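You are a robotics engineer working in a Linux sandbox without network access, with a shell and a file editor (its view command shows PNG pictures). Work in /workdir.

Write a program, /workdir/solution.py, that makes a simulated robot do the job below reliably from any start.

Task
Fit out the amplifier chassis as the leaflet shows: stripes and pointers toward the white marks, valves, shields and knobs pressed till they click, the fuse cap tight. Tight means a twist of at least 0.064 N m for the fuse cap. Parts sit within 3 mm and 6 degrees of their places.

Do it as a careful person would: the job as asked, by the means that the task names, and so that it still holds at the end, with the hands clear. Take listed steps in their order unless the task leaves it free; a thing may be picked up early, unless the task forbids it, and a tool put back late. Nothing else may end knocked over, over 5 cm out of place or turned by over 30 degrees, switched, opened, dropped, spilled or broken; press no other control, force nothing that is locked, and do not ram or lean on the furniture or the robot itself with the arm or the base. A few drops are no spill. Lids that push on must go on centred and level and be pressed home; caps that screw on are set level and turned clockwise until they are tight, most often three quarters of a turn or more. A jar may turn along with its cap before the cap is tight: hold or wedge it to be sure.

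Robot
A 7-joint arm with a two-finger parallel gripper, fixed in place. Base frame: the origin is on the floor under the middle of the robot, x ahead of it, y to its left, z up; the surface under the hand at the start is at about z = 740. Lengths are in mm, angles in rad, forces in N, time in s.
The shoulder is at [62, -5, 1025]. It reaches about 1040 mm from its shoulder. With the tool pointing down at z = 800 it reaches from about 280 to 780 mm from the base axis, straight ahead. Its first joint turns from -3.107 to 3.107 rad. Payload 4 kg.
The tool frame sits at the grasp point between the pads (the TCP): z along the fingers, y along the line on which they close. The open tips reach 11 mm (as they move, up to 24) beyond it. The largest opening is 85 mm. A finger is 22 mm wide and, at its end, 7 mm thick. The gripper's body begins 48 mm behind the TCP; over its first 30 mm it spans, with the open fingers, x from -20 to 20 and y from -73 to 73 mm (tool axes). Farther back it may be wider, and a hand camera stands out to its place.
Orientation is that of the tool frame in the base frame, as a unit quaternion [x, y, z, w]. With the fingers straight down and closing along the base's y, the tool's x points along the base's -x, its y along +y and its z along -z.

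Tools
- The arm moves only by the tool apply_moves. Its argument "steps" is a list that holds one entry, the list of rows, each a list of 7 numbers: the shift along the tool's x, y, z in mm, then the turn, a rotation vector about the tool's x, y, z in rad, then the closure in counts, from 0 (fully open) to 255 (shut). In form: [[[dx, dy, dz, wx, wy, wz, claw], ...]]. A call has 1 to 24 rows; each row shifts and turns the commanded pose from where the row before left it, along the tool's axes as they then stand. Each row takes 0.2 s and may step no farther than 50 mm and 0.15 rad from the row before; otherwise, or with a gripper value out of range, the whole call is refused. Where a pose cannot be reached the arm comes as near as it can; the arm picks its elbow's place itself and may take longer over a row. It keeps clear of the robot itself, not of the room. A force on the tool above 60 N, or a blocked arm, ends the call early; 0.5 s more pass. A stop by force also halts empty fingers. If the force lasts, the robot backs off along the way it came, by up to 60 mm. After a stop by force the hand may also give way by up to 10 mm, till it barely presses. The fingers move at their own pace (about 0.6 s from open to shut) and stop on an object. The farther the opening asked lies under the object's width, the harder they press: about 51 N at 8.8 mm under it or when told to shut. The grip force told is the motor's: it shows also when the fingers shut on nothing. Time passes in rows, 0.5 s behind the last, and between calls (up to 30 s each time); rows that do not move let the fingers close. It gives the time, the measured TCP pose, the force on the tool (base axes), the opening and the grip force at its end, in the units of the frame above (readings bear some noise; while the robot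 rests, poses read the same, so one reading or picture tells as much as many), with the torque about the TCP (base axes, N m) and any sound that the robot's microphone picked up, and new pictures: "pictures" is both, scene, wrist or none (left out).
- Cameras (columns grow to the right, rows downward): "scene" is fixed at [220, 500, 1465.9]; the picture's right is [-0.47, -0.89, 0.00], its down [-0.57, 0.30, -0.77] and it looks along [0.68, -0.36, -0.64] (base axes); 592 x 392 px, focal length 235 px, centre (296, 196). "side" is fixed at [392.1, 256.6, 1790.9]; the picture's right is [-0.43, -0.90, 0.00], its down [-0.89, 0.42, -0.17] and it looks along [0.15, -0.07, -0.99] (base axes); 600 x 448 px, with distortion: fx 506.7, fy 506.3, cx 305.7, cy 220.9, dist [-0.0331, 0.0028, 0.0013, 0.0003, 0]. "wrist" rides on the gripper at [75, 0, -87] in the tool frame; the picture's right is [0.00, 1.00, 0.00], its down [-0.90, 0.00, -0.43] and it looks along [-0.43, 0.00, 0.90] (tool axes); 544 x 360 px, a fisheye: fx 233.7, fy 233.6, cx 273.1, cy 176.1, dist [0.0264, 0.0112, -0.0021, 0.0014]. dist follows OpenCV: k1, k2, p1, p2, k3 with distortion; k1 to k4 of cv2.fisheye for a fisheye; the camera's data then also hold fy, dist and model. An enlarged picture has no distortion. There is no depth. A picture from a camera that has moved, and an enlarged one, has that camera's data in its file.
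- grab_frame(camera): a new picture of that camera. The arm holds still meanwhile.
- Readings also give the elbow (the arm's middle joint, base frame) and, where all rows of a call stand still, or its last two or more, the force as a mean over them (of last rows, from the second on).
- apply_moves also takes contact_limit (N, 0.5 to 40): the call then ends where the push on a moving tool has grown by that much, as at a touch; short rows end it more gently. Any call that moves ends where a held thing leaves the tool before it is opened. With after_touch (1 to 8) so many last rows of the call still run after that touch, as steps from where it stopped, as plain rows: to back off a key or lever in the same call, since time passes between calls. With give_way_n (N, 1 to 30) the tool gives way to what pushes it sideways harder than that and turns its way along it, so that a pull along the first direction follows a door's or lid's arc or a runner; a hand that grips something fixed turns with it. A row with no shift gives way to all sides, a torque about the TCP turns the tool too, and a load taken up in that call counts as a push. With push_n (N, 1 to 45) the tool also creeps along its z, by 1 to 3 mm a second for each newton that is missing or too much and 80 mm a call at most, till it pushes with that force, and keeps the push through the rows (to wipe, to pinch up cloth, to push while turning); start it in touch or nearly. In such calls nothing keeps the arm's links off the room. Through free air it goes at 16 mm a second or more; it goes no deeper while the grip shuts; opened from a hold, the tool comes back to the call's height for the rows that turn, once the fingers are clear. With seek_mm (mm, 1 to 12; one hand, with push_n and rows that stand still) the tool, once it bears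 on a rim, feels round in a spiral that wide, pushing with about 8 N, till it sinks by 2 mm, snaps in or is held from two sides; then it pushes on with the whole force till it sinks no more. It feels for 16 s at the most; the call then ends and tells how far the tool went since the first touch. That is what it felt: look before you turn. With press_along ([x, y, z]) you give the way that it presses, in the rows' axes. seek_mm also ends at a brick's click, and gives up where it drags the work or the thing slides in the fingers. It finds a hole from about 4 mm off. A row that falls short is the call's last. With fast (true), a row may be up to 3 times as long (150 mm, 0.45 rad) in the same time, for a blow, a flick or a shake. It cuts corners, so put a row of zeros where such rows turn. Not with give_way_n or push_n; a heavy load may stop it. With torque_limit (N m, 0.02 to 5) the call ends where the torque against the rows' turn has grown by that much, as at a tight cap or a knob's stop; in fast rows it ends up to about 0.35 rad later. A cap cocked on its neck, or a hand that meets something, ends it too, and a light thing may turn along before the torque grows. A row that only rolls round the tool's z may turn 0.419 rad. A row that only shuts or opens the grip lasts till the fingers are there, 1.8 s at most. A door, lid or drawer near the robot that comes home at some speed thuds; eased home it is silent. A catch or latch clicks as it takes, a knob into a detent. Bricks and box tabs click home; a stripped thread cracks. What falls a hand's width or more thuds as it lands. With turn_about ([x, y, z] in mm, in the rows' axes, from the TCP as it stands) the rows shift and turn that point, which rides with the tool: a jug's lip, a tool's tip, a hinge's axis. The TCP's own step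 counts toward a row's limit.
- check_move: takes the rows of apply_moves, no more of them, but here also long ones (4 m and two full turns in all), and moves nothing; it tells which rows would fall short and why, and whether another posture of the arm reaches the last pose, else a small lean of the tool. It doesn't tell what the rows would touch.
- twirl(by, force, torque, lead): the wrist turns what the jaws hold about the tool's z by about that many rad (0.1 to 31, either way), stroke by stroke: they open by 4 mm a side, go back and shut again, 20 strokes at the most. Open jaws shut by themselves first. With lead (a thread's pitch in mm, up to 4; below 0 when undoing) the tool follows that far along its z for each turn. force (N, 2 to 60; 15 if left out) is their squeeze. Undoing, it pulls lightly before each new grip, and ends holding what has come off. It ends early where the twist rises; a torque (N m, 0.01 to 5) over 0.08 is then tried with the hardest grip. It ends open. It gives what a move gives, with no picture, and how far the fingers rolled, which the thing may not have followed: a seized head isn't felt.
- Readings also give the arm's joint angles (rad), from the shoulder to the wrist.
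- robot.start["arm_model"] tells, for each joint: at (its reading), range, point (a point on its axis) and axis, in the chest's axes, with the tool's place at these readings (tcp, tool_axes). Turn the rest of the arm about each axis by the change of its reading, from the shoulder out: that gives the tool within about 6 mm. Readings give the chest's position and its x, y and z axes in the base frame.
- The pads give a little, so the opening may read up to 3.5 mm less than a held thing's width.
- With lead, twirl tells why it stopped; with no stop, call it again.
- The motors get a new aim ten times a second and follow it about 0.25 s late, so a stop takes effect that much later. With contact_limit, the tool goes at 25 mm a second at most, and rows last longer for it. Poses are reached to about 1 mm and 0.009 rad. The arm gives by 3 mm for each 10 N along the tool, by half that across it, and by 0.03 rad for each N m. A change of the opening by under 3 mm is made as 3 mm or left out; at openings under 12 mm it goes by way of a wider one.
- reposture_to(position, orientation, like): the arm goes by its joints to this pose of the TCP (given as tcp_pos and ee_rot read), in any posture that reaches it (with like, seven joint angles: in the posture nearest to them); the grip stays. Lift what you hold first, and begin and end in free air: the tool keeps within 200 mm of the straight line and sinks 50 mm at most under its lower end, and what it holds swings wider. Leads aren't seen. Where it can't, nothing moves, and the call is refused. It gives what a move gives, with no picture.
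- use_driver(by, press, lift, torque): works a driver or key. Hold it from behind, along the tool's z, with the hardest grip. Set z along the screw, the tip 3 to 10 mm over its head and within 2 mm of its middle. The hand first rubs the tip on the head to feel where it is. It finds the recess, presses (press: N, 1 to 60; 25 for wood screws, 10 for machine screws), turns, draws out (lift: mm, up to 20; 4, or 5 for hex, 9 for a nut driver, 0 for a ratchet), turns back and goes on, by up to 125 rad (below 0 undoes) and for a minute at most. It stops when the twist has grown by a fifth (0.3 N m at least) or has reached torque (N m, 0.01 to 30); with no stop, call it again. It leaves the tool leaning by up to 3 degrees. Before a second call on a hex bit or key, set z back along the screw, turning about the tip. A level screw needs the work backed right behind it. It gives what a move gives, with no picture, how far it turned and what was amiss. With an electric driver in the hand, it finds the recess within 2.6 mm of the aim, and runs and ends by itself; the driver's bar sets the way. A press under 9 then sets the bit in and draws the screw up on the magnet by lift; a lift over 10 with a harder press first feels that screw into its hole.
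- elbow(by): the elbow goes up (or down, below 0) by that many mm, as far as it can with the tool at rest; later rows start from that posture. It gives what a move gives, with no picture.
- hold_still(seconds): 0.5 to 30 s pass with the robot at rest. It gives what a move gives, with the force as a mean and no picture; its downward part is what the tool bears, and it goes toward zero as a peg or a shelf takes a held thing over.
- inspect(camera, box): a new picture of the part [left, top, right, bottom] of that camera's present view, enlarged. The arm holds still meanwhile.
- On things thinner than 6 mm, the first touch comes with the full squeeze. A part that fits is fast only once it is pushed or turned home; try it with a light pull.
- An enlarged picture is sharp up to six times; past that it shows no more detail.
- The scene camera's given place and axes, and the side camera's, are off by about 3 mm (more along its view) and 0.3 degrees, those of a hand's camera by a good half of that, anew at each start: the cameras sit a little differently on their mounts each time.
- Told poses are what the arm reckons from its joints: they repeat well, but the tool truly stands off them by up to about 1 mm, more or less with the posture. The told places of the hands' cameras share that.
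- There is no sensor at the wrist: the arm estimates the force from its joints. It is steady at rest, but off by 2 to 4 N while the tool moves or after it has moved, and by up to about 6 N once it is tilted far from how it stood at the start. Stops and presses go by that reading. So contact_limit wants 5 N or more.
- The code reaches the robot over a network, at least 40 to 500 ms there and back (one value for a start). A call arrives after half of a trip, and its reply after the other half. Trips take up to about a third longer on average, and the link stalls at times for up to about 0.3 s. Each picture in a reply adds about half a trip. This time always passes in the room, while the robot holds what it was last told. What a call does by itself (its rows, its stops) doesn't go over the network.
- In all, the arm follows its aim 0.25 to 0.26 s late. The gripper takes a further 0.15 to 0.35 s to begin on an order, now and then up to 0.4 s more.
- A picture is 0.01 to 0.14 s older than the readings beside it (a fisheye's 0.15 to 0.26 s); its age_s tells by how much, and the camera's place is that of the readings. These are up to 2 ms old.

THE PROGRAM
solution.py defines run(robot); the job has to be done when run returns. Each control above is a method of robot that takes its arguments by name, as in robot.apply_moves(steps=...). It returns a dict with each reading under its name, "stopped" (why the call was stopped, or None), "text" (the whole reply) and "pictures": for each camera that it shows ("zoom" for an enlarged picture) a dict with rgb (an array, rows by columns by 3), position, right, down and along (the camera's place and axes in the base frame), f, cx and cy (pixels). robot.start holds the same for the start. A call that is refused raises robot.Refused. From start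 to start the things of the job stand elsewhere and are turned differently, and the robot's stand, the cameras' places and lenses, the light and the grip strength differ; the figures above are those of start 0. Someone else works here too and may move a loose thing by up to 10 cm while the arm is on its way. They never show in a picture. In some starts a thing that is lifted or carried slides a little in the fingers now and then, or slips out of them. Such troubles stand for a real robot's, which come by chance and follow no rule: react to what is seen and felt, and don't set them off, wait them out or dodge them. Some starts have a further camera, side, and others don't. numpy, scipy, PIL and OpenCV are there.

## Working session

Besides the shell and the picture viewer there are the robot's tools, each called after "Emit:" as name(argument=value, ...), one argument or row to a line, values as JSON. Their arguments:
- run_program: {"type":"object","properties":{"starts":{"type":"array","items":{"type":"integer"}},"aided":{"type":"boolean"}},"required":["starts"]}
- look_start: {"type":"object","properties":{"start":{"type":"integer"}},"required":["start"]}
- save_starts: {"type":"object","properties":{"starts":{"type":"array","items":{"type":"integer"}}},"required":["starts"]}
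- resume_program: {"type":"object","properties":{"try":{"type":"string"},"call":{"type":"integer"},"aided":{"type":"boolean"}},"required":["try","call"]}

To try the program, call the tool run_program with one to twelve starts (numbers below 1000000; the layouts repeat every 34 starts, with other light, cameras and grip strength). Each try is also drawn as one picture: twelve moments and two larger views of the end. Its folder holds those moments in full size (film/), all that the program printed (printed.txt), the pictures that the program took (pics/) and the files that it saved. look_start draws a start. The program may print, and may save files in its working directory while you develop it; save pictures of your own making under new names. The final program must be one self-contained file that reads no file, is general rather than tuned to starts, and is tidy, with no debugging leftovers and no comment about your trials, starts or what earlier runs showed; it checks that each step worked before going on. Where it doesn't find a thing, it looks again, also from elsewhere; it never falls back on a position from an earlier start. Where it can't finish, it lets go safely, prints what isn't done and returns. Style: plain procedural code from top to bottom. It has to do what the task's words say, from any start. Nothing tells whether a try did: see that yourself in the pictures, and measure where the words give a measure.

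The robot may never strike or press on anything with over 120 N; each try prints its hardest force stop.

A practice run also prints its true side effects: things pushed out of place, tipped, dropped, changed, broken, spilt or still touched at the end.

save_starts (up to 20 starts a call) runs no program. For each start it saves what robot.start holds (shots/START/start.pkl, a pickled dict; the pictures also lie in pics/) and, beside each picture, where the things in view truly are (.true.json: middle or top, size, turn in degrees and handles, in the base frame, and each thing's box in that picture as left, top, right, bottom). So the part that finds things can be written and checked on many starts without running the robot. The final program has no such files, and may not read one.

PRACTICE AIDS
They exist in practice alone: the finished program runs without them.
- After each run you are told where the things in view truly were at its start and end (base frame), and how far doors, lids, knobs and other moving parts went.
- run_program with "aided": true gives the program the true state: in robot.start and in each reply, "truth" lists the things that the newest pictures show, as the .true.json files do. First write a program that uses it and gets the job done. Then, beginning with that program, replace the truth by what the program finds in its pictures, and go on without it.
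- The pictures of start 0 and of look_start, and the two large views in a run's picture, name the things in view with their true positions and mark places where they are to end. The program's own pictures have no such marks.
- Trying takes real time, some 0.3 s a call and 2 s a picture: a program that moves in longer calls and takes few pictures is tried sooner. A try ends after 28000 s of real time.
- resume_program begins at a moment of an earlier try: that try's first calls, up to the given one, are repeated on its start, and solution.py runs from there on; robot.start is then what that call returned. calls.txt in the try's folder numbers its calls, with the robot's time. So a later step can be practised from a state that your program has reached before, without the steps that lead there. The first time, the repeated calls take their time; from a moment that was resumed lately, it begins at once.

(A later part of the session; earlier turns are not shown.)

```bash
cd /workdir; cat src/c_arm.py src/d_moves.py src/e_camera.py
```

```text
# ---------------------------------------------------------------- the arm's and the hand's shape

UPPER_ARM, FOREARM, HAND = 420.8, 314.4, 309.5
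JOINT_LIMIT = np.array([3.05, 2.2, 3.05, 2.53, 3.05, 2.04, 3.05])
JOINT_AXES = (Z, Y, -Z, Y, -Z, Y, -Z)
JOINT_STIFFNESS = np.array([2e6] * 4 + [5e5] * 3)
TOOL_AXES = np.diag([-1.0, -1.0, 1.0])


def arm_shape(joints):
    """Tool pose, elbow and wrist for joint angles."""
    joints = np.atleast_2d(joints)
    R, frames = np.eye(3), []
    for i, axis in enumerate(JOINT_AXES):
        R = R @ spin(joints[:, i], axis)
        frames.append(R)
    elbow = state['shoulder'] + UPPER_ARM * frames[2][:, :, 2]
    wrist = elbow + FOREARM * frames[4][:, :, 2]
    return pose(wrist + HAND * R[:, :, 2], R @ TOOL_AXES), elbow, wrist


def arm_joints(tools, swivel, flip):
    """Joint angles for tool poses, and how far (rad) they stay from limits and from a stretched arm."""
    w = tools[:, :3, 3] - HAND * tools[:, :3, 2] - state['shoulder']
    bend = (np.sum(w * w, 1) - UPPER_ARM ** 2 - FOREARM ** 2) / (2 * UPPER_ARM * FOREARM)
    q4 = np.arccos(np.clip(bend, -1, 1))
    q3 = swivel + 0 * q4
    ahead, aside = FOREARM * np.sin(q4) * np.cos(q3), -FOREARM * np.sin(q4) * np.sin(q3)
    spare = w[:, 0] ** 2 + w[:, 1] ** 2 - aside ** 2
    out = np.sqrt(np.maximum(spare, 1))
    q2 = np.arctan2(out, w[:, 2]) - np.arctan2(ahead, UPPER_ARM + FOREARM * np.cos(q4))
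    q1 = wrap(np.arctan2(w[:, 1], w[:, 0]) - np.arctan2(aside, out))
    R = spin(q1) @ spin(q2, Y) @ spin(-q3) @ spin(q4, Y)
    M = np.swapaxes(R, 1, 2) @ tools[:, :3, :3] @ TOOL_AXES
    q6 = flip * np.arccos(np.clip(M[:, 2, 2], -1, 1))
    q5 = -np.arctan2(flip * M[:, 1, 2], flip * M[:, 0, 2])
    q7 = -np.arctan2(flip * M[:, 2, 1], -flip * M[:, 2, 0])
    joints = np.stack([q1, q2, q3, q4, q5, q6, q7], 1)
    slack = np.minimum((JOINT_LIMIT - abs(joints)).min(1), q4 - 0.2)
    return joints, np.minimum(np.minimum(slack, abs(q6) - 0.1), (out - 120) / 300)


def give_of(joints, force):
    """How far the tool gives way, as a shift and a turn, under a force on it."""
    tools = arm_shape(joints + 1e-4 * np.eye(8, 7, -1))[0]
    axes = tools[0, :3, :3]
    slopes = np.c_[(tools - tools[0])[1:, :3, 3], Rotation.from_matrix(tools[1:, :3, :3] @ axes.T).as_rotvec()] / 1e-4
    return (slopes[:, :3] @ force / JOINT_STIFFNESS) @ slopes + np.r_[axes @ (force @ axes * (0.15, 0.15, 0.3)), 0, 0, 0]


def tip_reach(width):
    """How far the finger tips reach beyond the TCP."""
    return np.sqrt(57.5 ** 2 - (width / 2 - 5.7) ** 2) - 33


def hand_spheres(width):
    """Centres and radii of spheres that cover the hand, and which of them are the finger ends."""
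    half, tip = width / 2, tip_reach(width)
    across = np.linspace(-10.5, 10.5, 5)
    ends = [(x, half + y, tip - z, 0.5) for x in across for y, z in ((0.5, 0.5), (6.5, 0.5), (0.5, 8), (0.5, 17))]
    ends += [(x, half + 10, tip - z, 3.5) for x in (-7, 0, 7) for z in (10.5, 18, 26, 33)]
    ends += [(x, half + 3.5, tip - z, 3.5) for x in (-7.5, 7.5) for z in (4, 11, 18, 25, 33)]
    spring, pivot = np.array([13.2, -77.5]), np.array([half + 7.5, tip - 44.5])
    knuckle, swing = pivot + (18, -6.5), 0.8 * (1 - width / 85)
    driver = np.array([30.6 + 32 * np.cos(swing - 0.19), -83.5 + 32 * np.sin(swing - 0.19)])
    links = [(x, *(pivot + t * (spring - pivot)), 6) for x in (-13.5, 0, 13.5) for t in (0, 0.17, 0.34, 0.55)]
    links += [(x, *(pivot + knuckle) / 2, 6) for x in (-7.5, 7.5)]
    links += [(x, *(knuckle + t * (driver - knuckle)), 7.5) for x in (-7, 7) for t in np.linspace(0, 1, 6)]
    links += [(x, 11, -58, 10) for x in (-9, 9)] + [(0, 23, -68, 19), (0, 38, -80, 15), (52, 24, -151, 25)]
    links += [(x, 10, z, 9) for x, z in ((74, -96), (90, -103), (80, -111))]
    body = [(0, 0, z, 41) for z in (-110, -135, -165, -200, -235)]
    body += [(0, 0, -85, 27), (52, 0, -115, 13), (52, 0, -151, 25), (0, 0, -270, 50), (0, 0, -310, 58)]
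    side = np.array(ends + links)
    spheres = np.vstack([side, side * (1, -1, 1, 1), body])
    is_end = np.r_[np.tile(np.arange(len(side)) < len(ends), 2), np.zeros(len(body), bool)]
    return spheres[:, :3], spheres[:, 3], is_end


def finger_solids(width):
    half, tip = width / 2, tip_reach(width)
    return [block(-x, x, *sorted(side * (half + np.array(ys))), tip - far, tip - near) for side in (1, -1)
            for x, ys, near, far in ((11.5, (-0.3, 8), -0.5, 38), (11.5, (5, 15), 6, 45), (20, (-2, 32), 37, 70))
            ] + [block(-21, 21, -62, 62, -100, -50)]


def load_spheres(width):
    """The hand together with the part in it."""
    centres, radii, _ = hand_spheres(width)
    if state['held'] is not None:
        points = carry(state['grip'], skin(state['held']['kind']))
        centres, radii = np.vstack([centres, points]), np.r_[radii, np.zeros(len(points))]
    return centres, radii


def arm_clearance(joints, solids):
    """The least gap between the arm's links and the solids, and between the hand and the arm's own column."""
    tools, elbow, wrist = arm_shape(joints)
    t = np.linspace(0, 1, 7)[:, None, None]
    links = np.concatenate([elbow + t * (wrist - elbow), elbow + 0.6 * t * (state['shoulder'] - elbow)])
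    gaps = np.min([distance(links, solid).min(0) for solid in solids], 0) - 58
    column = drum(60, 0, state['shoulder'][2] + 70, *state['shoulder'][:2])
    return np.minimum(gaps, distance(wrist + t * (tools[:, :3, 3] - wrist), column).min(0) - 110)


def best_joints(tools, solids, rise=0.0, near=None):
    """For each tool pose the best posture that also reaches it raised by rise, and that posture's merit.

    The merit is 0 at best and -inf where there is no such posture.
    """
    best, merit = np.zeros((len(tools), 7)), np.full(len(tools), -np.inf)
    for swivel, flip in grid((0, 0.45, -0.45, 0.9, -0.9), (1, -1)):
        joints, slack = arm_joints(tools, swivel, flip)
        if rise:
            raised, spare = arm_joints(shifted(tools, rise * Z), swivel, flip)
            slack = np.where(abs(raised - joints).max(1) < 0.9, np.minimum(slack, spare), -1)
        score = -0.6 * abs(swivel) - 4 * np.maximum(0.3 - slack, 0)
        if near is not None:
            score = score - 0.15 * abs(joints - near).sum(1)
        better = np.flatnonzero((slack > 0.06) & (score > merit))
        if len(better):
            better = better[arm_clearance(joints[better], solids) > 12]
            best[better], merit[better] = joints[better], score[better]
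    return best, merit


# ---------------------------------------------------------------- moving

def take_in(reply):
    state['reply'] = reply
    state['heard'] += str(reply.get('heard', ''))
    state['tool'] = pose(reply['tcp_pos'], Rotation.from_quat(reply['ee_rot']).as_matrix())
    return reply


def counts(width):
    return float(np.interp(-width, [-85.1, -64.0, -41.7, -21.6, 0], [0, 65, 130, 190, 255]))


def send(rows, **options):
    rows = [[float(v) for v in row] + [round(counts(state['opening']))] for row in rows]
    return take_in(state['robot'].apply_moves(steps=[rows], **options))


def move(target, step=30.0, swing=0.12, **options):
    """Goes along a straight line, in rows of the given length."""
    start = state['tool']
    way = target[:3, 3] - start[:3, 3]
    twist = Rotation.from_matrix(start[:3, :3].T @ target[:3, :3]).as_rotvec()
    n = max(1, int(np.ceil(max(np.linalg.norm(way) / step, np.linalg.norm(twist) / swing))))
    rows = [[*(start[:3, :3] @ turn(twist * i / n)).T @ way / n, *twist / n] for i in range(n)]
    for first in range(0, n, 24):
        reply = send(rows[first:first + 24], **options)
        if reply['stopped']:
            break
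    return reply


def set_fingers(width):
    state['opening'] = width
    return send([[0] * 6])


def joints_now():
    return np.array(state['reply']['joint angles'])


def joints_like(tools, joints):
    """The joint angles, and their slack, for tool poses near a posture."""
    return arm_joints(tools.reshape(-1, 4, 4), joints[2], np.sign(joints[5]))


def check_hold():
    part = state['held']
    if part is not None and state['reply']['gripper_width'] < 0.75 * state['hold width'] - 2:
        state['held'] = None
        lose(part, state['tool'][:3, 3])
        raise Trouble('the %s slipped out of the fingers' % part['kind'])


def canopy():
    """The space in which parts might stand unnoticed."""
    solids = [block(-2000, 2000, -2000, 2000, 0, state['table'] + state['headroom'])]
    if state['rack']['pose'] is not None and any(part['pose'] is None for part in state['parts'] if part['kind'] in VALVES):
        solids += [(state['rack']['pose'] @ T, half, is_round) for T, half, is_round in [block(-55, 55, -90, 90, 0, 115)]]
    return solids


def raised_joints(joints, rise):
    """The posture with the wrist that much higher, and drawn in where the arm is too short for it."""
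    tool, _, wrist = arm_shape(joints)
    reach = wrist[0] + rise * Z - state['shoulder']
    longest = max(715, np.linalg.norm(wrist[0] - state['shoulder']))
    flat = np.hypot(reach[0], reach[1])
    pull = min(0, np.sqrt(max(longest ** 2 - reach[2] ** 2, 0)) - flat)
    raised = joints.copy()
    tool = shifted(tool, rise * Z + pull * unit(reach * (1, 1, 0)))
    options = [arm_joints(tool, joints[2], flip)[0][0] for flip in (1, -1)]
    option = min(options, key=lambda q: abs(q - joints).sum())
    raised[:4] = option[:4]
    if abs(option - joints).max() < 1.2:
        raised = option
    return np.clip(raised, 0.03 - JOINT_LIMIT, JOINT_LIMIT - 0.03)


def plan_way(goal):
    """Postures that lead to the goal through free air, or None."""
    spheres, start = load_spheres(state['reply']['gripper_width']), joints_now()

    def is_free(route, solids, least):
        path = np.vstack([a + np.linspace(0, 1, int(abs(b - a).max() / 0.025) + 2)[:, None] * (b - a) for a, b in zip(route, route[1:])])
        tools = arm_shape(path)[0]
        gaps = np.minimum(clearance(tools, *spheres, solids, worst=-np.inf), arm_clearance(path, solids))
        need = [gaps[end] - 2 + 0.25 * np.linalg.norm((tools - tools[end])[:, :2, 3], axis=1) for end in (0, -1)]
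        return (gaps >= np.minimum(np.minimum(*need), least)).all()

    routes = [[start, goal]]
    for rise in (50, 110, 190, 300, 420):
        up, over = raised_joints(start, rise), raised_joints(goal, rise)
        routes += [[start, up, goal], [start, over, goal], [start, up, over, goal]]
    return next((route for route in routes if is_free(route, canopy(), 5) and is_free(route, scene_solids(), 22)), None)


def swing_to(joints, target):
    """Goes by the joints to a posture, in legs so short that the tool goes almost straight. Tells whether it got there."""
    start = joints_now()
    path = arm_shape(np.linspace(start, joints, 21))[0][:, :3, 3]
    stray = np.linalg.norm(path - np.linspace(path[0], path[-1], 21), axis=1).max()
    if stray < 130 and path[:, 2].min() > path[[0, -1], 2].min() - 30 and abs(joints - start).max() < 3:
        try:
            take_in(state['robot'].reposture_to(position=target[:3, 3].tolist(), like=joints.tolist(),
                                                orientation=Rotation.from_matrix(target[:3, :3]).as_quat().tolist()))
            check_hold()
            return not state['reply']['stopped'] and abs(joints_now() - joints).max() < 0.5
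        except state['robot'].Refused:
            if abs(joints - start).max() < 0.4:
                return False
    middle = (start + joints) / 2
    return swing_to(middle, arm_shape(middle)[0][0]) and swing_to(joints, target)


def travel(target, joints):
    """Takes the tool through free air to a pose, in the given posture. Tells whether it got there."""
    route = plan_way(joints)
    if route is None or not all(swing_to(stop, arm_shape(stop)[0][0]) for stop in route[1:-1]):
        return False
    return swing_to(joints, target) and np.linalg.norm(state['tool'][:3, 3] - target[:3, 3]) < 6


def travel_to_any(tools, merit):
    """Goes to the best of these tool poses that can be reached, well clear of everything. Tells whether there was one."""
    solids, spheres = scene_solids() + canopy(), load_spheres(state['reply']['gripper_width'])
    joints, ease = best_joints(tools, solids, 0, joints_now())
    order = np.argsort(-merit - ease)[:np.isfinite(ease).sum()]
    for some in np.array_split(order, len(order) // 300 + 1):
        for i in some[clearance(tools[some], *spheres, solids, 16.0) > 15][:30:5]:
            if travel(tools[i], joints[i]):
                return True
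    return False


def clear_above(tool, joints, least):
    """The nearest pose above the tool's at which the hand is well clear, or the highest that the arm reaches; and its posture."""
    tools = shifted(tool, np.arange(0, least + 130, 10)[:, None] * Z)
    postures, slack = joints_like(tools, joints)
    count = max(np.cumprod((slack > min(0.02, slack[0] - 0.01)) & (abs(postures - postures[0]).max(1) < 1.2)).sum(), 1)
    gaps = clearance(tools[:count], *load_spheres(state['opening'] or state['hold width']), scene_solids())
    clear = np.flatnonzero((gaps > 24) & (10 * np.arange(count) >= least))
    i = clear[0] if len(clear) else count - 1
    return tools[i], postures[i]


def go_near(tool, back, rise):
    """Goes through free air to a place that far back along the fingers from a tool pose, and at least that far above it."""
    near = tool @ pose(-back * Z)
    for _ in range(3):
        joints, ease = best_joints(tool[None], scene_solids(), 30, joints_now())
        if np.isfinite(ease[0]) and travel(*clear_above(near, joints[0], rise)):
            return
        travel_to_any(pose(state['shoulder'] + 480 * heading(joints[0, 0]) + 30 * Z, ROLLS @ spin(np.pi, X)), np.zeros(len(ROLLS)))
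    raise Trouble('no free way for the arm')


def withdraw(back, rise):
    """Backs away along the fingers, then goes up till the hand is well clear."""
    if back:
        move(state['tool'] @ pose(-back * Z), step=12)
    move(clear_above(state['tool'], joints_now(), rise)[0], step=15)
    check_hold()


def press(floor, entered):
    """Pushes straight down, harder and harder, till something clicks or the tool is at the floor; then eases off.

    The full force is used only below the height at which a part has entered its seat.
    """
    start, aim, force = state['tool'], np.zeros(6), 12
    for _ in range(20):
        before, borne = state['tool'][2, 3], state['reply']['ft_force'][2]
        if 'snap' in state['heard'] or before < floor or borne > (48 if before < entered else 19) or force > 85:
            force = 0
        step = np.r_[0, 0, before - start[2, 3], 0, 0, 0] - give_of(joints_now(), force * Z) - aim
        aim += step
        if send([(step.reshape(2, 3) @ start[:3, :3]).ravel() / 3] * 3)['stopped'] or not force:
            break
        note('lean', force, state['tool'][:3, 3] - start[:3, 3], state['reply']['ft_force'], state['heard'])
        force += 8 * (state['tool'][2, 3] > before - 1.5)
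    return 'snap' in state['heard']


def settle(target):
    """Goes to a pose as exactly as the arm can, ready to stop at a touch."""
    for _ in range(3):
        if np.linalg.norm(state['tool'][:3, 3] - target[:3, 3]) < 0.35 or move(target, step=5, contact_limit=9)['stopped']:
            break
    check_hold()


# ---------------------------------------------------------------- taking pictures

def camera_pose(picture):
    u, _, v = np.linalg.svd(np.stack([picture['right'], picture['down'], picture['along']], 1))
    return pose(picture['position'], u @ v)


def project(view, points):
    local = (points - view['camera'][:3, 3]) @ view['camera'][:3, :3]
    return local[..., :2] / np.maximum(local[..., 2:], 1) * view['f'] + view['centre']


def snap(point, size):
    """An enlarged picture from the hand's camera, about size mm across at the point."""
    lens = state['lens']
    local = carry(inverse(state['tool'] @ state['eye']), point)
    off = angle_between(local, Z)
    off *= 1 + sum(k * off ** (2 * i + 2) for i, k in enumerate(lens['dist']))
    middle = lens['f'] * off * unit(local[:2]) + (lens['cx'], lens['cy'])
    half = max(lens['f'] * np.arctan(size / 2 / np.linalg.norm(local)), 25)
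    limit = np.array(lens['rgb'].shape[1::-1])
    middle = np.clip(middle, 10, limit - 10)
    box = np.r_[np.maximum(middle - half, 0), np.minimum(middle + half, limit)]
    reply = state['robot'].inspect(camera='wrist', box=[int(v) for v in box])
    state['heard'] += str(reply.get('heard', ''))
    return make_view(reply['pictures']['zoom'], state['reply']['gripper_width'])


def make_view(picture, width):
    told = camera_pose(picture)
    return dict(told=told, tool=told @ inverse(state['eye']), camera=told @ state['eye_fix'], width=width,
                f=picture['f'], centre=np.array([picture['cx'], picture['cy']]), rgb=picture['rgb'].astype(np.float32))


WAYS = np.array([Z] + [np.sin(polar) * heading(bearing + 3 * polar) + np.cos(polar) * Z
                       for polar, bearing in grid(np.array([16, 31, 45, 58]) * DEG, np.arange(12) * 30 * DEG)])


def outlooks(spots, solids, earlier, polar):
    """How good each way of looking at these spots is: unhindered, about polar off the vertical, unlike the earlier views."""
    rays = np.broadcast_to(WAYS[:, None], (len(WAYS), len(spots), 3))
    merit = -6 * np.isfinite(first_hit(spots, rays, solids)).mean(1) - 2 * abs(angle_between(WAYS, Z) - polar)
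    for view in earlier:
        merit -= 3.5 * np.maximum(1 - angle_between(WAYS, view['camera'][:3, 3] - spots.mean(0)) / (1.7 * polar + 0.1), 0)
    return merit


def look(point, far, size, wish):
    """Takes a picture of the point from about that far away, along the best of the ways that the arm can take; or None."""
    way, scale, roll, pitch, skew = grid(np.argsort(-wish)[:32], (1, 1.25, 1.6), np.arange(8) * 45 * DEG,
                                         (-3 * DEG, 11 * DEG), (-0.35, 0, 0.35)).T
    rays = WAYS[way.astype(int)]
    axes = axes_from(heading(roll), -rays) @ spin(skew, X) @ spin(pitch, Y)
    tools = pose(point + (far * scale)[:, None] * rays - axes @ state['eye'][:3, 3], axes)
    merit = wish[way.astype(int)] - 3.5 * (scale - 1) - abs(skew) - (0.4 + 6 * max(size / far - 0.6, 0)) * (pitch < 0)
    if size > 200 and state['held'] is None and state['opening'] < 85:
        set_fingers(85)
    return snap(point, size) if travel_to_any(tools, merit) else None


def look_round(spots, far, size, count, polar, solids, extra=0.0):
    """Pictures of the spots from several sides."""
    views = []
    for _ in range(count):
        view = look(spots.mean(0), far, size, outlooks(spots, solids, views, polar) + extra)
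        if view is None:
            break
        views.append(view)
    return views
```

```bash
cd /workdir; cat src/f_fit.py
```

```text
# ---------------------------------------------------------------- matching things to pictures

def sample(image, pixels):
    flat = pixels.reshape(-1, 2).astype(np.float32)
    padded = np.zeros((-(-len(flat) // 4096) * 4096, 2), np.float32)
    padded[:len(flat)] = flat
    values = cv2.remap(image, padded.reshape(-1, 4096, 2), None, cv2.INTER_LINEAR)
    return values.reshape(len(padded), -1)[:len(flat)].reshape(pixels.shape[:-1] + image.shape[2:])


def tints_of(view):
    """Redness, blueness and brightness of each pixel, against the table."""
    if 'tints' not in view:
        r, g, b = np.log(cv2.GaussianBlur(view['rgb'], (0, 0), 1.0) + 4).transpose(2, 0, 1)
        light = (r + g + b) / 3
        grey = state['grey'] + np.clip(np.percentile(light, 75) - state['grey'][2], -0.3, 0.3) * Z
        view['tints'] = (np.dstack([r - g, b - g, light]) - grey).astype(np.float32)
    return view['tints']


def lines_of(view, blur):
    """The picture's edges, smeared over about blur pixels: their strength and doubled direction, as a vector."""
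    level = int(np.clip(np.round(2 * np.log2(blur)), 0, 9))
    if 'lines' not in view:
        logs = np.log(cv2.GaussianBlur(view['rgb'], (0, 0), 1.1) + 30)
        dx, dy = cv2.Scharr(logs, -1, 1, 0) / 32, cv2.Scharr(logs, -1, 0, 1) / 32
        field = cv2.GaussianBlur(np.dstack([(dx * dx - dy * dy).sum(2), 2 * (dx * dy).sum(2)]), (0, 0), 0.7)
        slope, angle = np.hypot(field[..., 0], field[..., 1]) ** 0.5, np.arctan2(field[..., 1], field[..., 0])
        pixels = np.dstack(np.meshgrid(np.arange(slope.shape[1]), np.arange(slope.shape[0])))
        beside = [sample(slope, pixels + step * heading(angle / 2)[..., :2]) for step in (-1, 1, -3, 3)]
        rise = np.maximum(slope - (beside[2] + beside[3]) / 2, 0) * (slope >= np.maximum(beside[0], beside[1]))
        strength = rise ** 2 / (rise ** 2 + (2.0 * np.percentile(slope, 35)) ** 2 + 0.006 ** 2)
        view['lines'] = {'thin': (heading(angle)[..., :2] * strength[..., None]).astype(np.float32)}
    if level not in view['lines']:
        sigma = 2 ** (level / 2)
        view['lines'][level] = cv2.GaussianBlur(view['lines']['thin'], (0, 0), sigma) * np.float32(2.5 * sigma)
    return view['lines'][level], 2 ** (level / 2)


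def cover(views, solids):
    """Notes in each view how far away the hand and these solids are, so that what they hide isn't looked for."""
    for view in views:
        rows, columns = view['rgb'].shape[:2]
        pixels = np.dstack(np.meshgrid(np.arange(0, columns, 4), np.arange(0, rows, 4))) + 1.5
        rays = np.dstack([(pixels - view['centre']) / view['f'], np.ones(pixels.shape[:2])]) @ view['camera'][:3, :3].T
        hand = [(view['tool'] @ T, half, is_round) for T, half, is_round in finger_solids(view['width'])]
        view['depth'] = np.minimum(first_hit(view['camera'][:3, 3], rays, solids + hand), 1e4).astype(np.float32)


def in_view(view, local):
    """Pixels of points given in the camera's frame, and whether the points show."""
    pixels = local[..., :2] * (view['f'] / np.maximum(local[..., 2:], 1)) + view['centre'].astype(np.float32)
    cell = (pixels / 4).astype(int)
    rows, columns = view['depth'].shape
    inside = (pixels.min(-1) > 3) & (cell[..., 0] < columns - 1) & (cell[..., 1] < rows - 1)
    return pixels, inside & (view['depth'][cell[..., 1] * inside, cell[..., 0] * inside] > local[..., 2] - 4)


def aspect_in(view, kind, poses):
    """The poses in the camera's frame, and from which way each is seen."""
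    local = (inverse(view['camera']) @ poses).astype(np.float32)
    way = -(carry(local, middle_of(kind))[:, None] @ local[:, :3, :3])[:, 0]
    return local, np.argmax(way.astype(np.float32) @ AROUND.T.astype(np.float32), 1)


def edge_response(view, kind, poses, blur, steps, skip=1, edges=None):
    """How well the picture's edges agree with the thing's (or with those given) at steps of about blur mm across them."""
    local, aspect = aspect_in(view, kind, poses)
    edges, back = aspects(kind)[0][aspect, ::skip] if edges is None else edges, np.swapaxes(local[:, :3, :3], 1, 2)
    points = edges[..., :3] @ back + local[:, None, :3, 3]
    planes = np.cross(points, edges[..., 3:6] @ back)
    planes /= np.hypot(planes[..., 0], planes[..., 1])[..., None] + 1e-6
    pixels, shown = in_view(view, points)
    image, sigma = lines_of(view, blur * view['f'] / max(np.median(points[:, 0, 2]), 50))
    found = sample(image, pixels + np.float32(sigma) * np.array(steps, np.float32)[:, None, None, None] * planes[..., :2])
    nx, ny = planes[..., 0], planes[..., 1]
    response = np.clip(found[..., 0] * (nx * nx - ny * ny) + found[..., 1] * 2 * nx * ny, -0.5, 1)
    return response, shown, points, planes, sigma, abs(edges[..., 5 if kind in ROUND else 3 if kind == 'leaflet' else 4]) > 0.7


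def likeness(view, pixels, tint):
    wanted = np.array(list(TINTS.values()), np.float32)[tint]
    off = (sample(tints_of(view), pixels) - wanted[..., 0, :]) / wanted[..., 1, :]
    return 1 / (1 + (np.sum(off * off, -1) / 5) ** 2)


def colour_response(view, kind, poses):
    local, aspect = aspect_in(view, kind, poses)
    spots = aspects(kind)[1][aspect]
    pixels, shown = in_view(view, carry(local, spots[..., :3]).astype(np.float32))
    return likeness(view, pixels, spots[..., 3].astype(int)), shown, spots[..., 3] == list(TINTS).index(MAIN_TINT[kind])


def agreement(kind, poses, views, blur, skip=1):
    """For each pose, how well its edges and its colours agree with the views (each up to 1), and in how many it shows.

    Lengthwise and crosswise edges both have to agree, and so has the thing's main tint.
    """
    good, seen = np.zeros((2, 4, len(poses)))
    reach = np.linalg.norm(aspects(kind)[0][0, :, :3] - middle_of(kind), axis=1).max()
    for view in views:
        local = carry(inverse(view['camera']), carry(poses, middle_of(kind)))
        inside = np.flatnonzero(abs(local[:, :2]).max(1) - reach < local[:, 2] * view['centre'].max() / view['f'])
        for some in np.array_split(inside, len(inside) // 3000 + 1) if len(inside) else ():
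            response, shown, *_, lengthwise = edge_response(view, kind, poses[some], blur, [0], skip)
            alike, painted, main = colour_response(view, kind, poses[some])
            for i, (value, counted) in enumerate(((response[0], shown & lengthwise), (response[0], shown & ~lengthwise),
                                                  (alike, painted), (alike, painted & main))):
                good[i, some] += (value * counted).mean(1)
                seen[i, some] += counted.mean(1)
    doubt = np.array([[0.08], [0.08], [0.05], [0.03]]) * min(len(views), 3)
    along, across, colours, main = (np.maximum(good, 0) + 0.4 * doubt * (np.arange(4) > 1)[:, None]) / (seen + doubt)
    mirrors_ground = (kind in ('power', 'shield', 'preamp')) & (abs(poses[:, 2, 2]) > 0.95) | (kind == 'fuse')
    return np.sqrt((along + 0.02) * (across + 0.02)), np.maximum(np.minimum(colours, main), 0.5 * mirrors_ground), seen[0] + seen[1]


def refine(kind, poses, views, blurs, freedom, skip=1):
    """Draws each pose onto the edges in the views. freedom is the covariance of its error (shift, turn)."""
    gone = np.zeros((len(poses), 6, 1))
    for blur in blurs:
        normal, pull = np.zeros((len(poses), 6, 6)), np.zeros((len(poses), 6, 1))
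        middles = carry(poses, middle_of(kind))
        for view in views:
            steps = np.array([-1.5, -0.75, 0, 0.75, 1.5])
            response, shown, points, planes, sigma, _ = edge_response(view, kind, poses, blur, steps, skip)
            response = np.maximum(response, 0) ** 2 * shown
            weight = response.mean(0)
            off = 1.6 * np.tensordot(steps, response, 1) / (response.sum(0) + 1e-6) * sigma * points[..., 2] / view['f']
            planes = planes @ view['camera'][:3, :3].T
            slope = np.concatenate([planes, np.cross(carry(view['camera'], points) - middles[:, None], planes)], -1)
            weighted = np.swapaxes(slope * weight[..., None], 1, 2) * (30 / weight.shape[1] / blur ** 2)
            normal, pull = normal + weighted @ slope, pull + weighted @ off[..., None]
        step = (freedom @ np.linalg.solve(normal @ freedom + np.eye(6), pull + normal @ gone) - gone)[..., 0]
        gone += step[..., None]
        poses = pose(middles + step[:, :3], turn(step[:, 3:]) @ poses[:, :3, :3]) @ pose(-middle_of(kind))
    return poses


def freedom_of(shift, swing, axes=np.eye(3)):
    """The covariance of a step of about these shifts along, and turns about, the given axes."""
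    frame = np.kron(np.eye(2), axes)
    return frame @ np.diag(np.r_[shift * np.ones(3), swing * np.ones(3)] ** 2) @ frame.T


def merit_of(kind, poses, views, blur, skip=1):
    edges, colours, _ = agreement(kind, poses, views, blur, skip)
    return edges * (colours + 0.15)


def distinct(kind, poses, merit, count, apart):
    """The best poses that differ from each other by at least that many mm somewhere."""
    order = np.argsort(-merit)[:40 * count]
    reach = LENGTH.get(kind, 200) / 2
    marks = [middle_of(kind) + reach * Z, middle_of(kind) - reach * Z] + [middle_of(kind) - 1.5 * reach * Y] * (kind not in ROUND)
    places, chosen = carry(poses[order], np.array(marks)), []
    left = np.ones(len(order), bool)
    while left.any() and len(chosen) < count:
        chosen.append(np.argmax(left))
        left &= np.linalg.norm(places - places[chosen[-1]], axis=-1).max(1) > apart
    return poses[order[chosen]]


def sift(kind, seeds, views, blur, finest, count, freedom):
    """Narrows rough poses down to the few that suit the views best, the best first."""
    poses = distinct(kind, seeds, merit_of(kind, seeds, views, blur, 2), count, 2 * blur)
    while True:
        poses = refine(kind, poses, views, [blur, blur, 0.75 * blur], freedom, 1 + (len(poses) > 30))
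        blur, count = max(0.56 * blur, finest), max(count // 3, 6)
        poses = distinct(kind, poses, merit_of(kind, poses, views, blur), count, 2 * blur + 1)
        if blur == finest:
            poses = refine(kind, poses, views, [blur] * 3, freedom)
            return distinct(kind, poses, merit_of(kind, poses, views, blur), count, 2 * blur + 1)


def bearings(kind, step):
    """Orientations about that far apart that cover all the ways a part can lie."""
    n = int(4 * np.pi / step ** 2)
    z = np.linspace(1, -1, n)
    ups = heading(np.arange(n) * 2.39996) * np.sqrt(1 - z * z)[:, None] + z[:, None] * Z
    axes = axes_from(Y + 0.01 * X + 0.02 * Z, ups)
    if kind in ROUND:
        return axes
    return (axes[:, None] @ spin(np.arange(0, 6.28, step))).reshape(-1, 3, 3)


ROUND = ('rectifier', 'power', 'preamp', 'shield', 'fuse', 'cap')


def calibrate(chassis, views):
    """Works out the chassis's pose and how the hand's camera sits on its mount, from close views of the chassis."""
    marks, sightings = np.array([(*at, 8) for at in BIG_SOCKETS + SMALL_SOCKETS + SHAFTS]), []
    for view in views:
        own = refine('chassis', chassis['pose'][None], [view], [4, 4, 3, 3, 2, 2, 1.4, 1, 1, 0.7, 0.5, 0.5, 0.4, 0.4],
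                     freedom_of(5, 0.03))
        if agreement('chassis', own, [view], 0.5)[0][0] > 0.45:
            local = carry(inverse(view['camera']) @ own[0], marks)
            shown = in_view(view, local)[1]
            sightings.append((view['told'], marks[shown], local[shown]))

    def unpack(x):
        return chassis['pose'] @ pose(x[:3], turn(x[3:6] / 200)), pose(x[6:9], turn(x[9:] / 200))

    def misfit(x):
        place, fix = unpack(x)
        offs = [(carry(inverse(told @ fix) @ place, own) - seen) * (3, 3, 1.5) / len(own) ** 0.5 for told, own, seen in sightings]
        return np.r_[np.vstack(offs).ravel(), place[2, :2] / 0.003, np.tanh((place[2, 3] - DECK - TABLE) / 3) * 4,
                     x[6:9] / 2.0, x[9:] / 0.6]

    if len(sightings) >= 2:
        chassis['pose'], state['eye_fix'] = unpack(optimize.least_squares(misfit, np.zeros(12)).x)
    return len(sightings)


def table_grey(views):
    """The commonest tint among the brighter pixels, which is the table's."""
    r, g, b = np.log(np.vstack([cv2.blur(view['rgb'], (5, 5))[::4, ::4].reshape(-1, 3) for view in views]) + 4).T
    tints = np.c_[r - g, b - g, (r + g + b) / 3][g > np.percentile(g, 50)]
    for _ in range(2):
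        tints = tints[np.argsort(np.linalg.norm((tints - np.median(tints, 0))[:, :2], axis=1))[:len(tints) // 2]]
    return np.median(tints, 0)


MAIN_TINT = dict(rectifier='brown', power='black', preamp='glass', shield='steel', fuse='steel', cap='red', knob='cream',
                 chassis='green', rack='wood', board='felt', leaflet='dark print')
```

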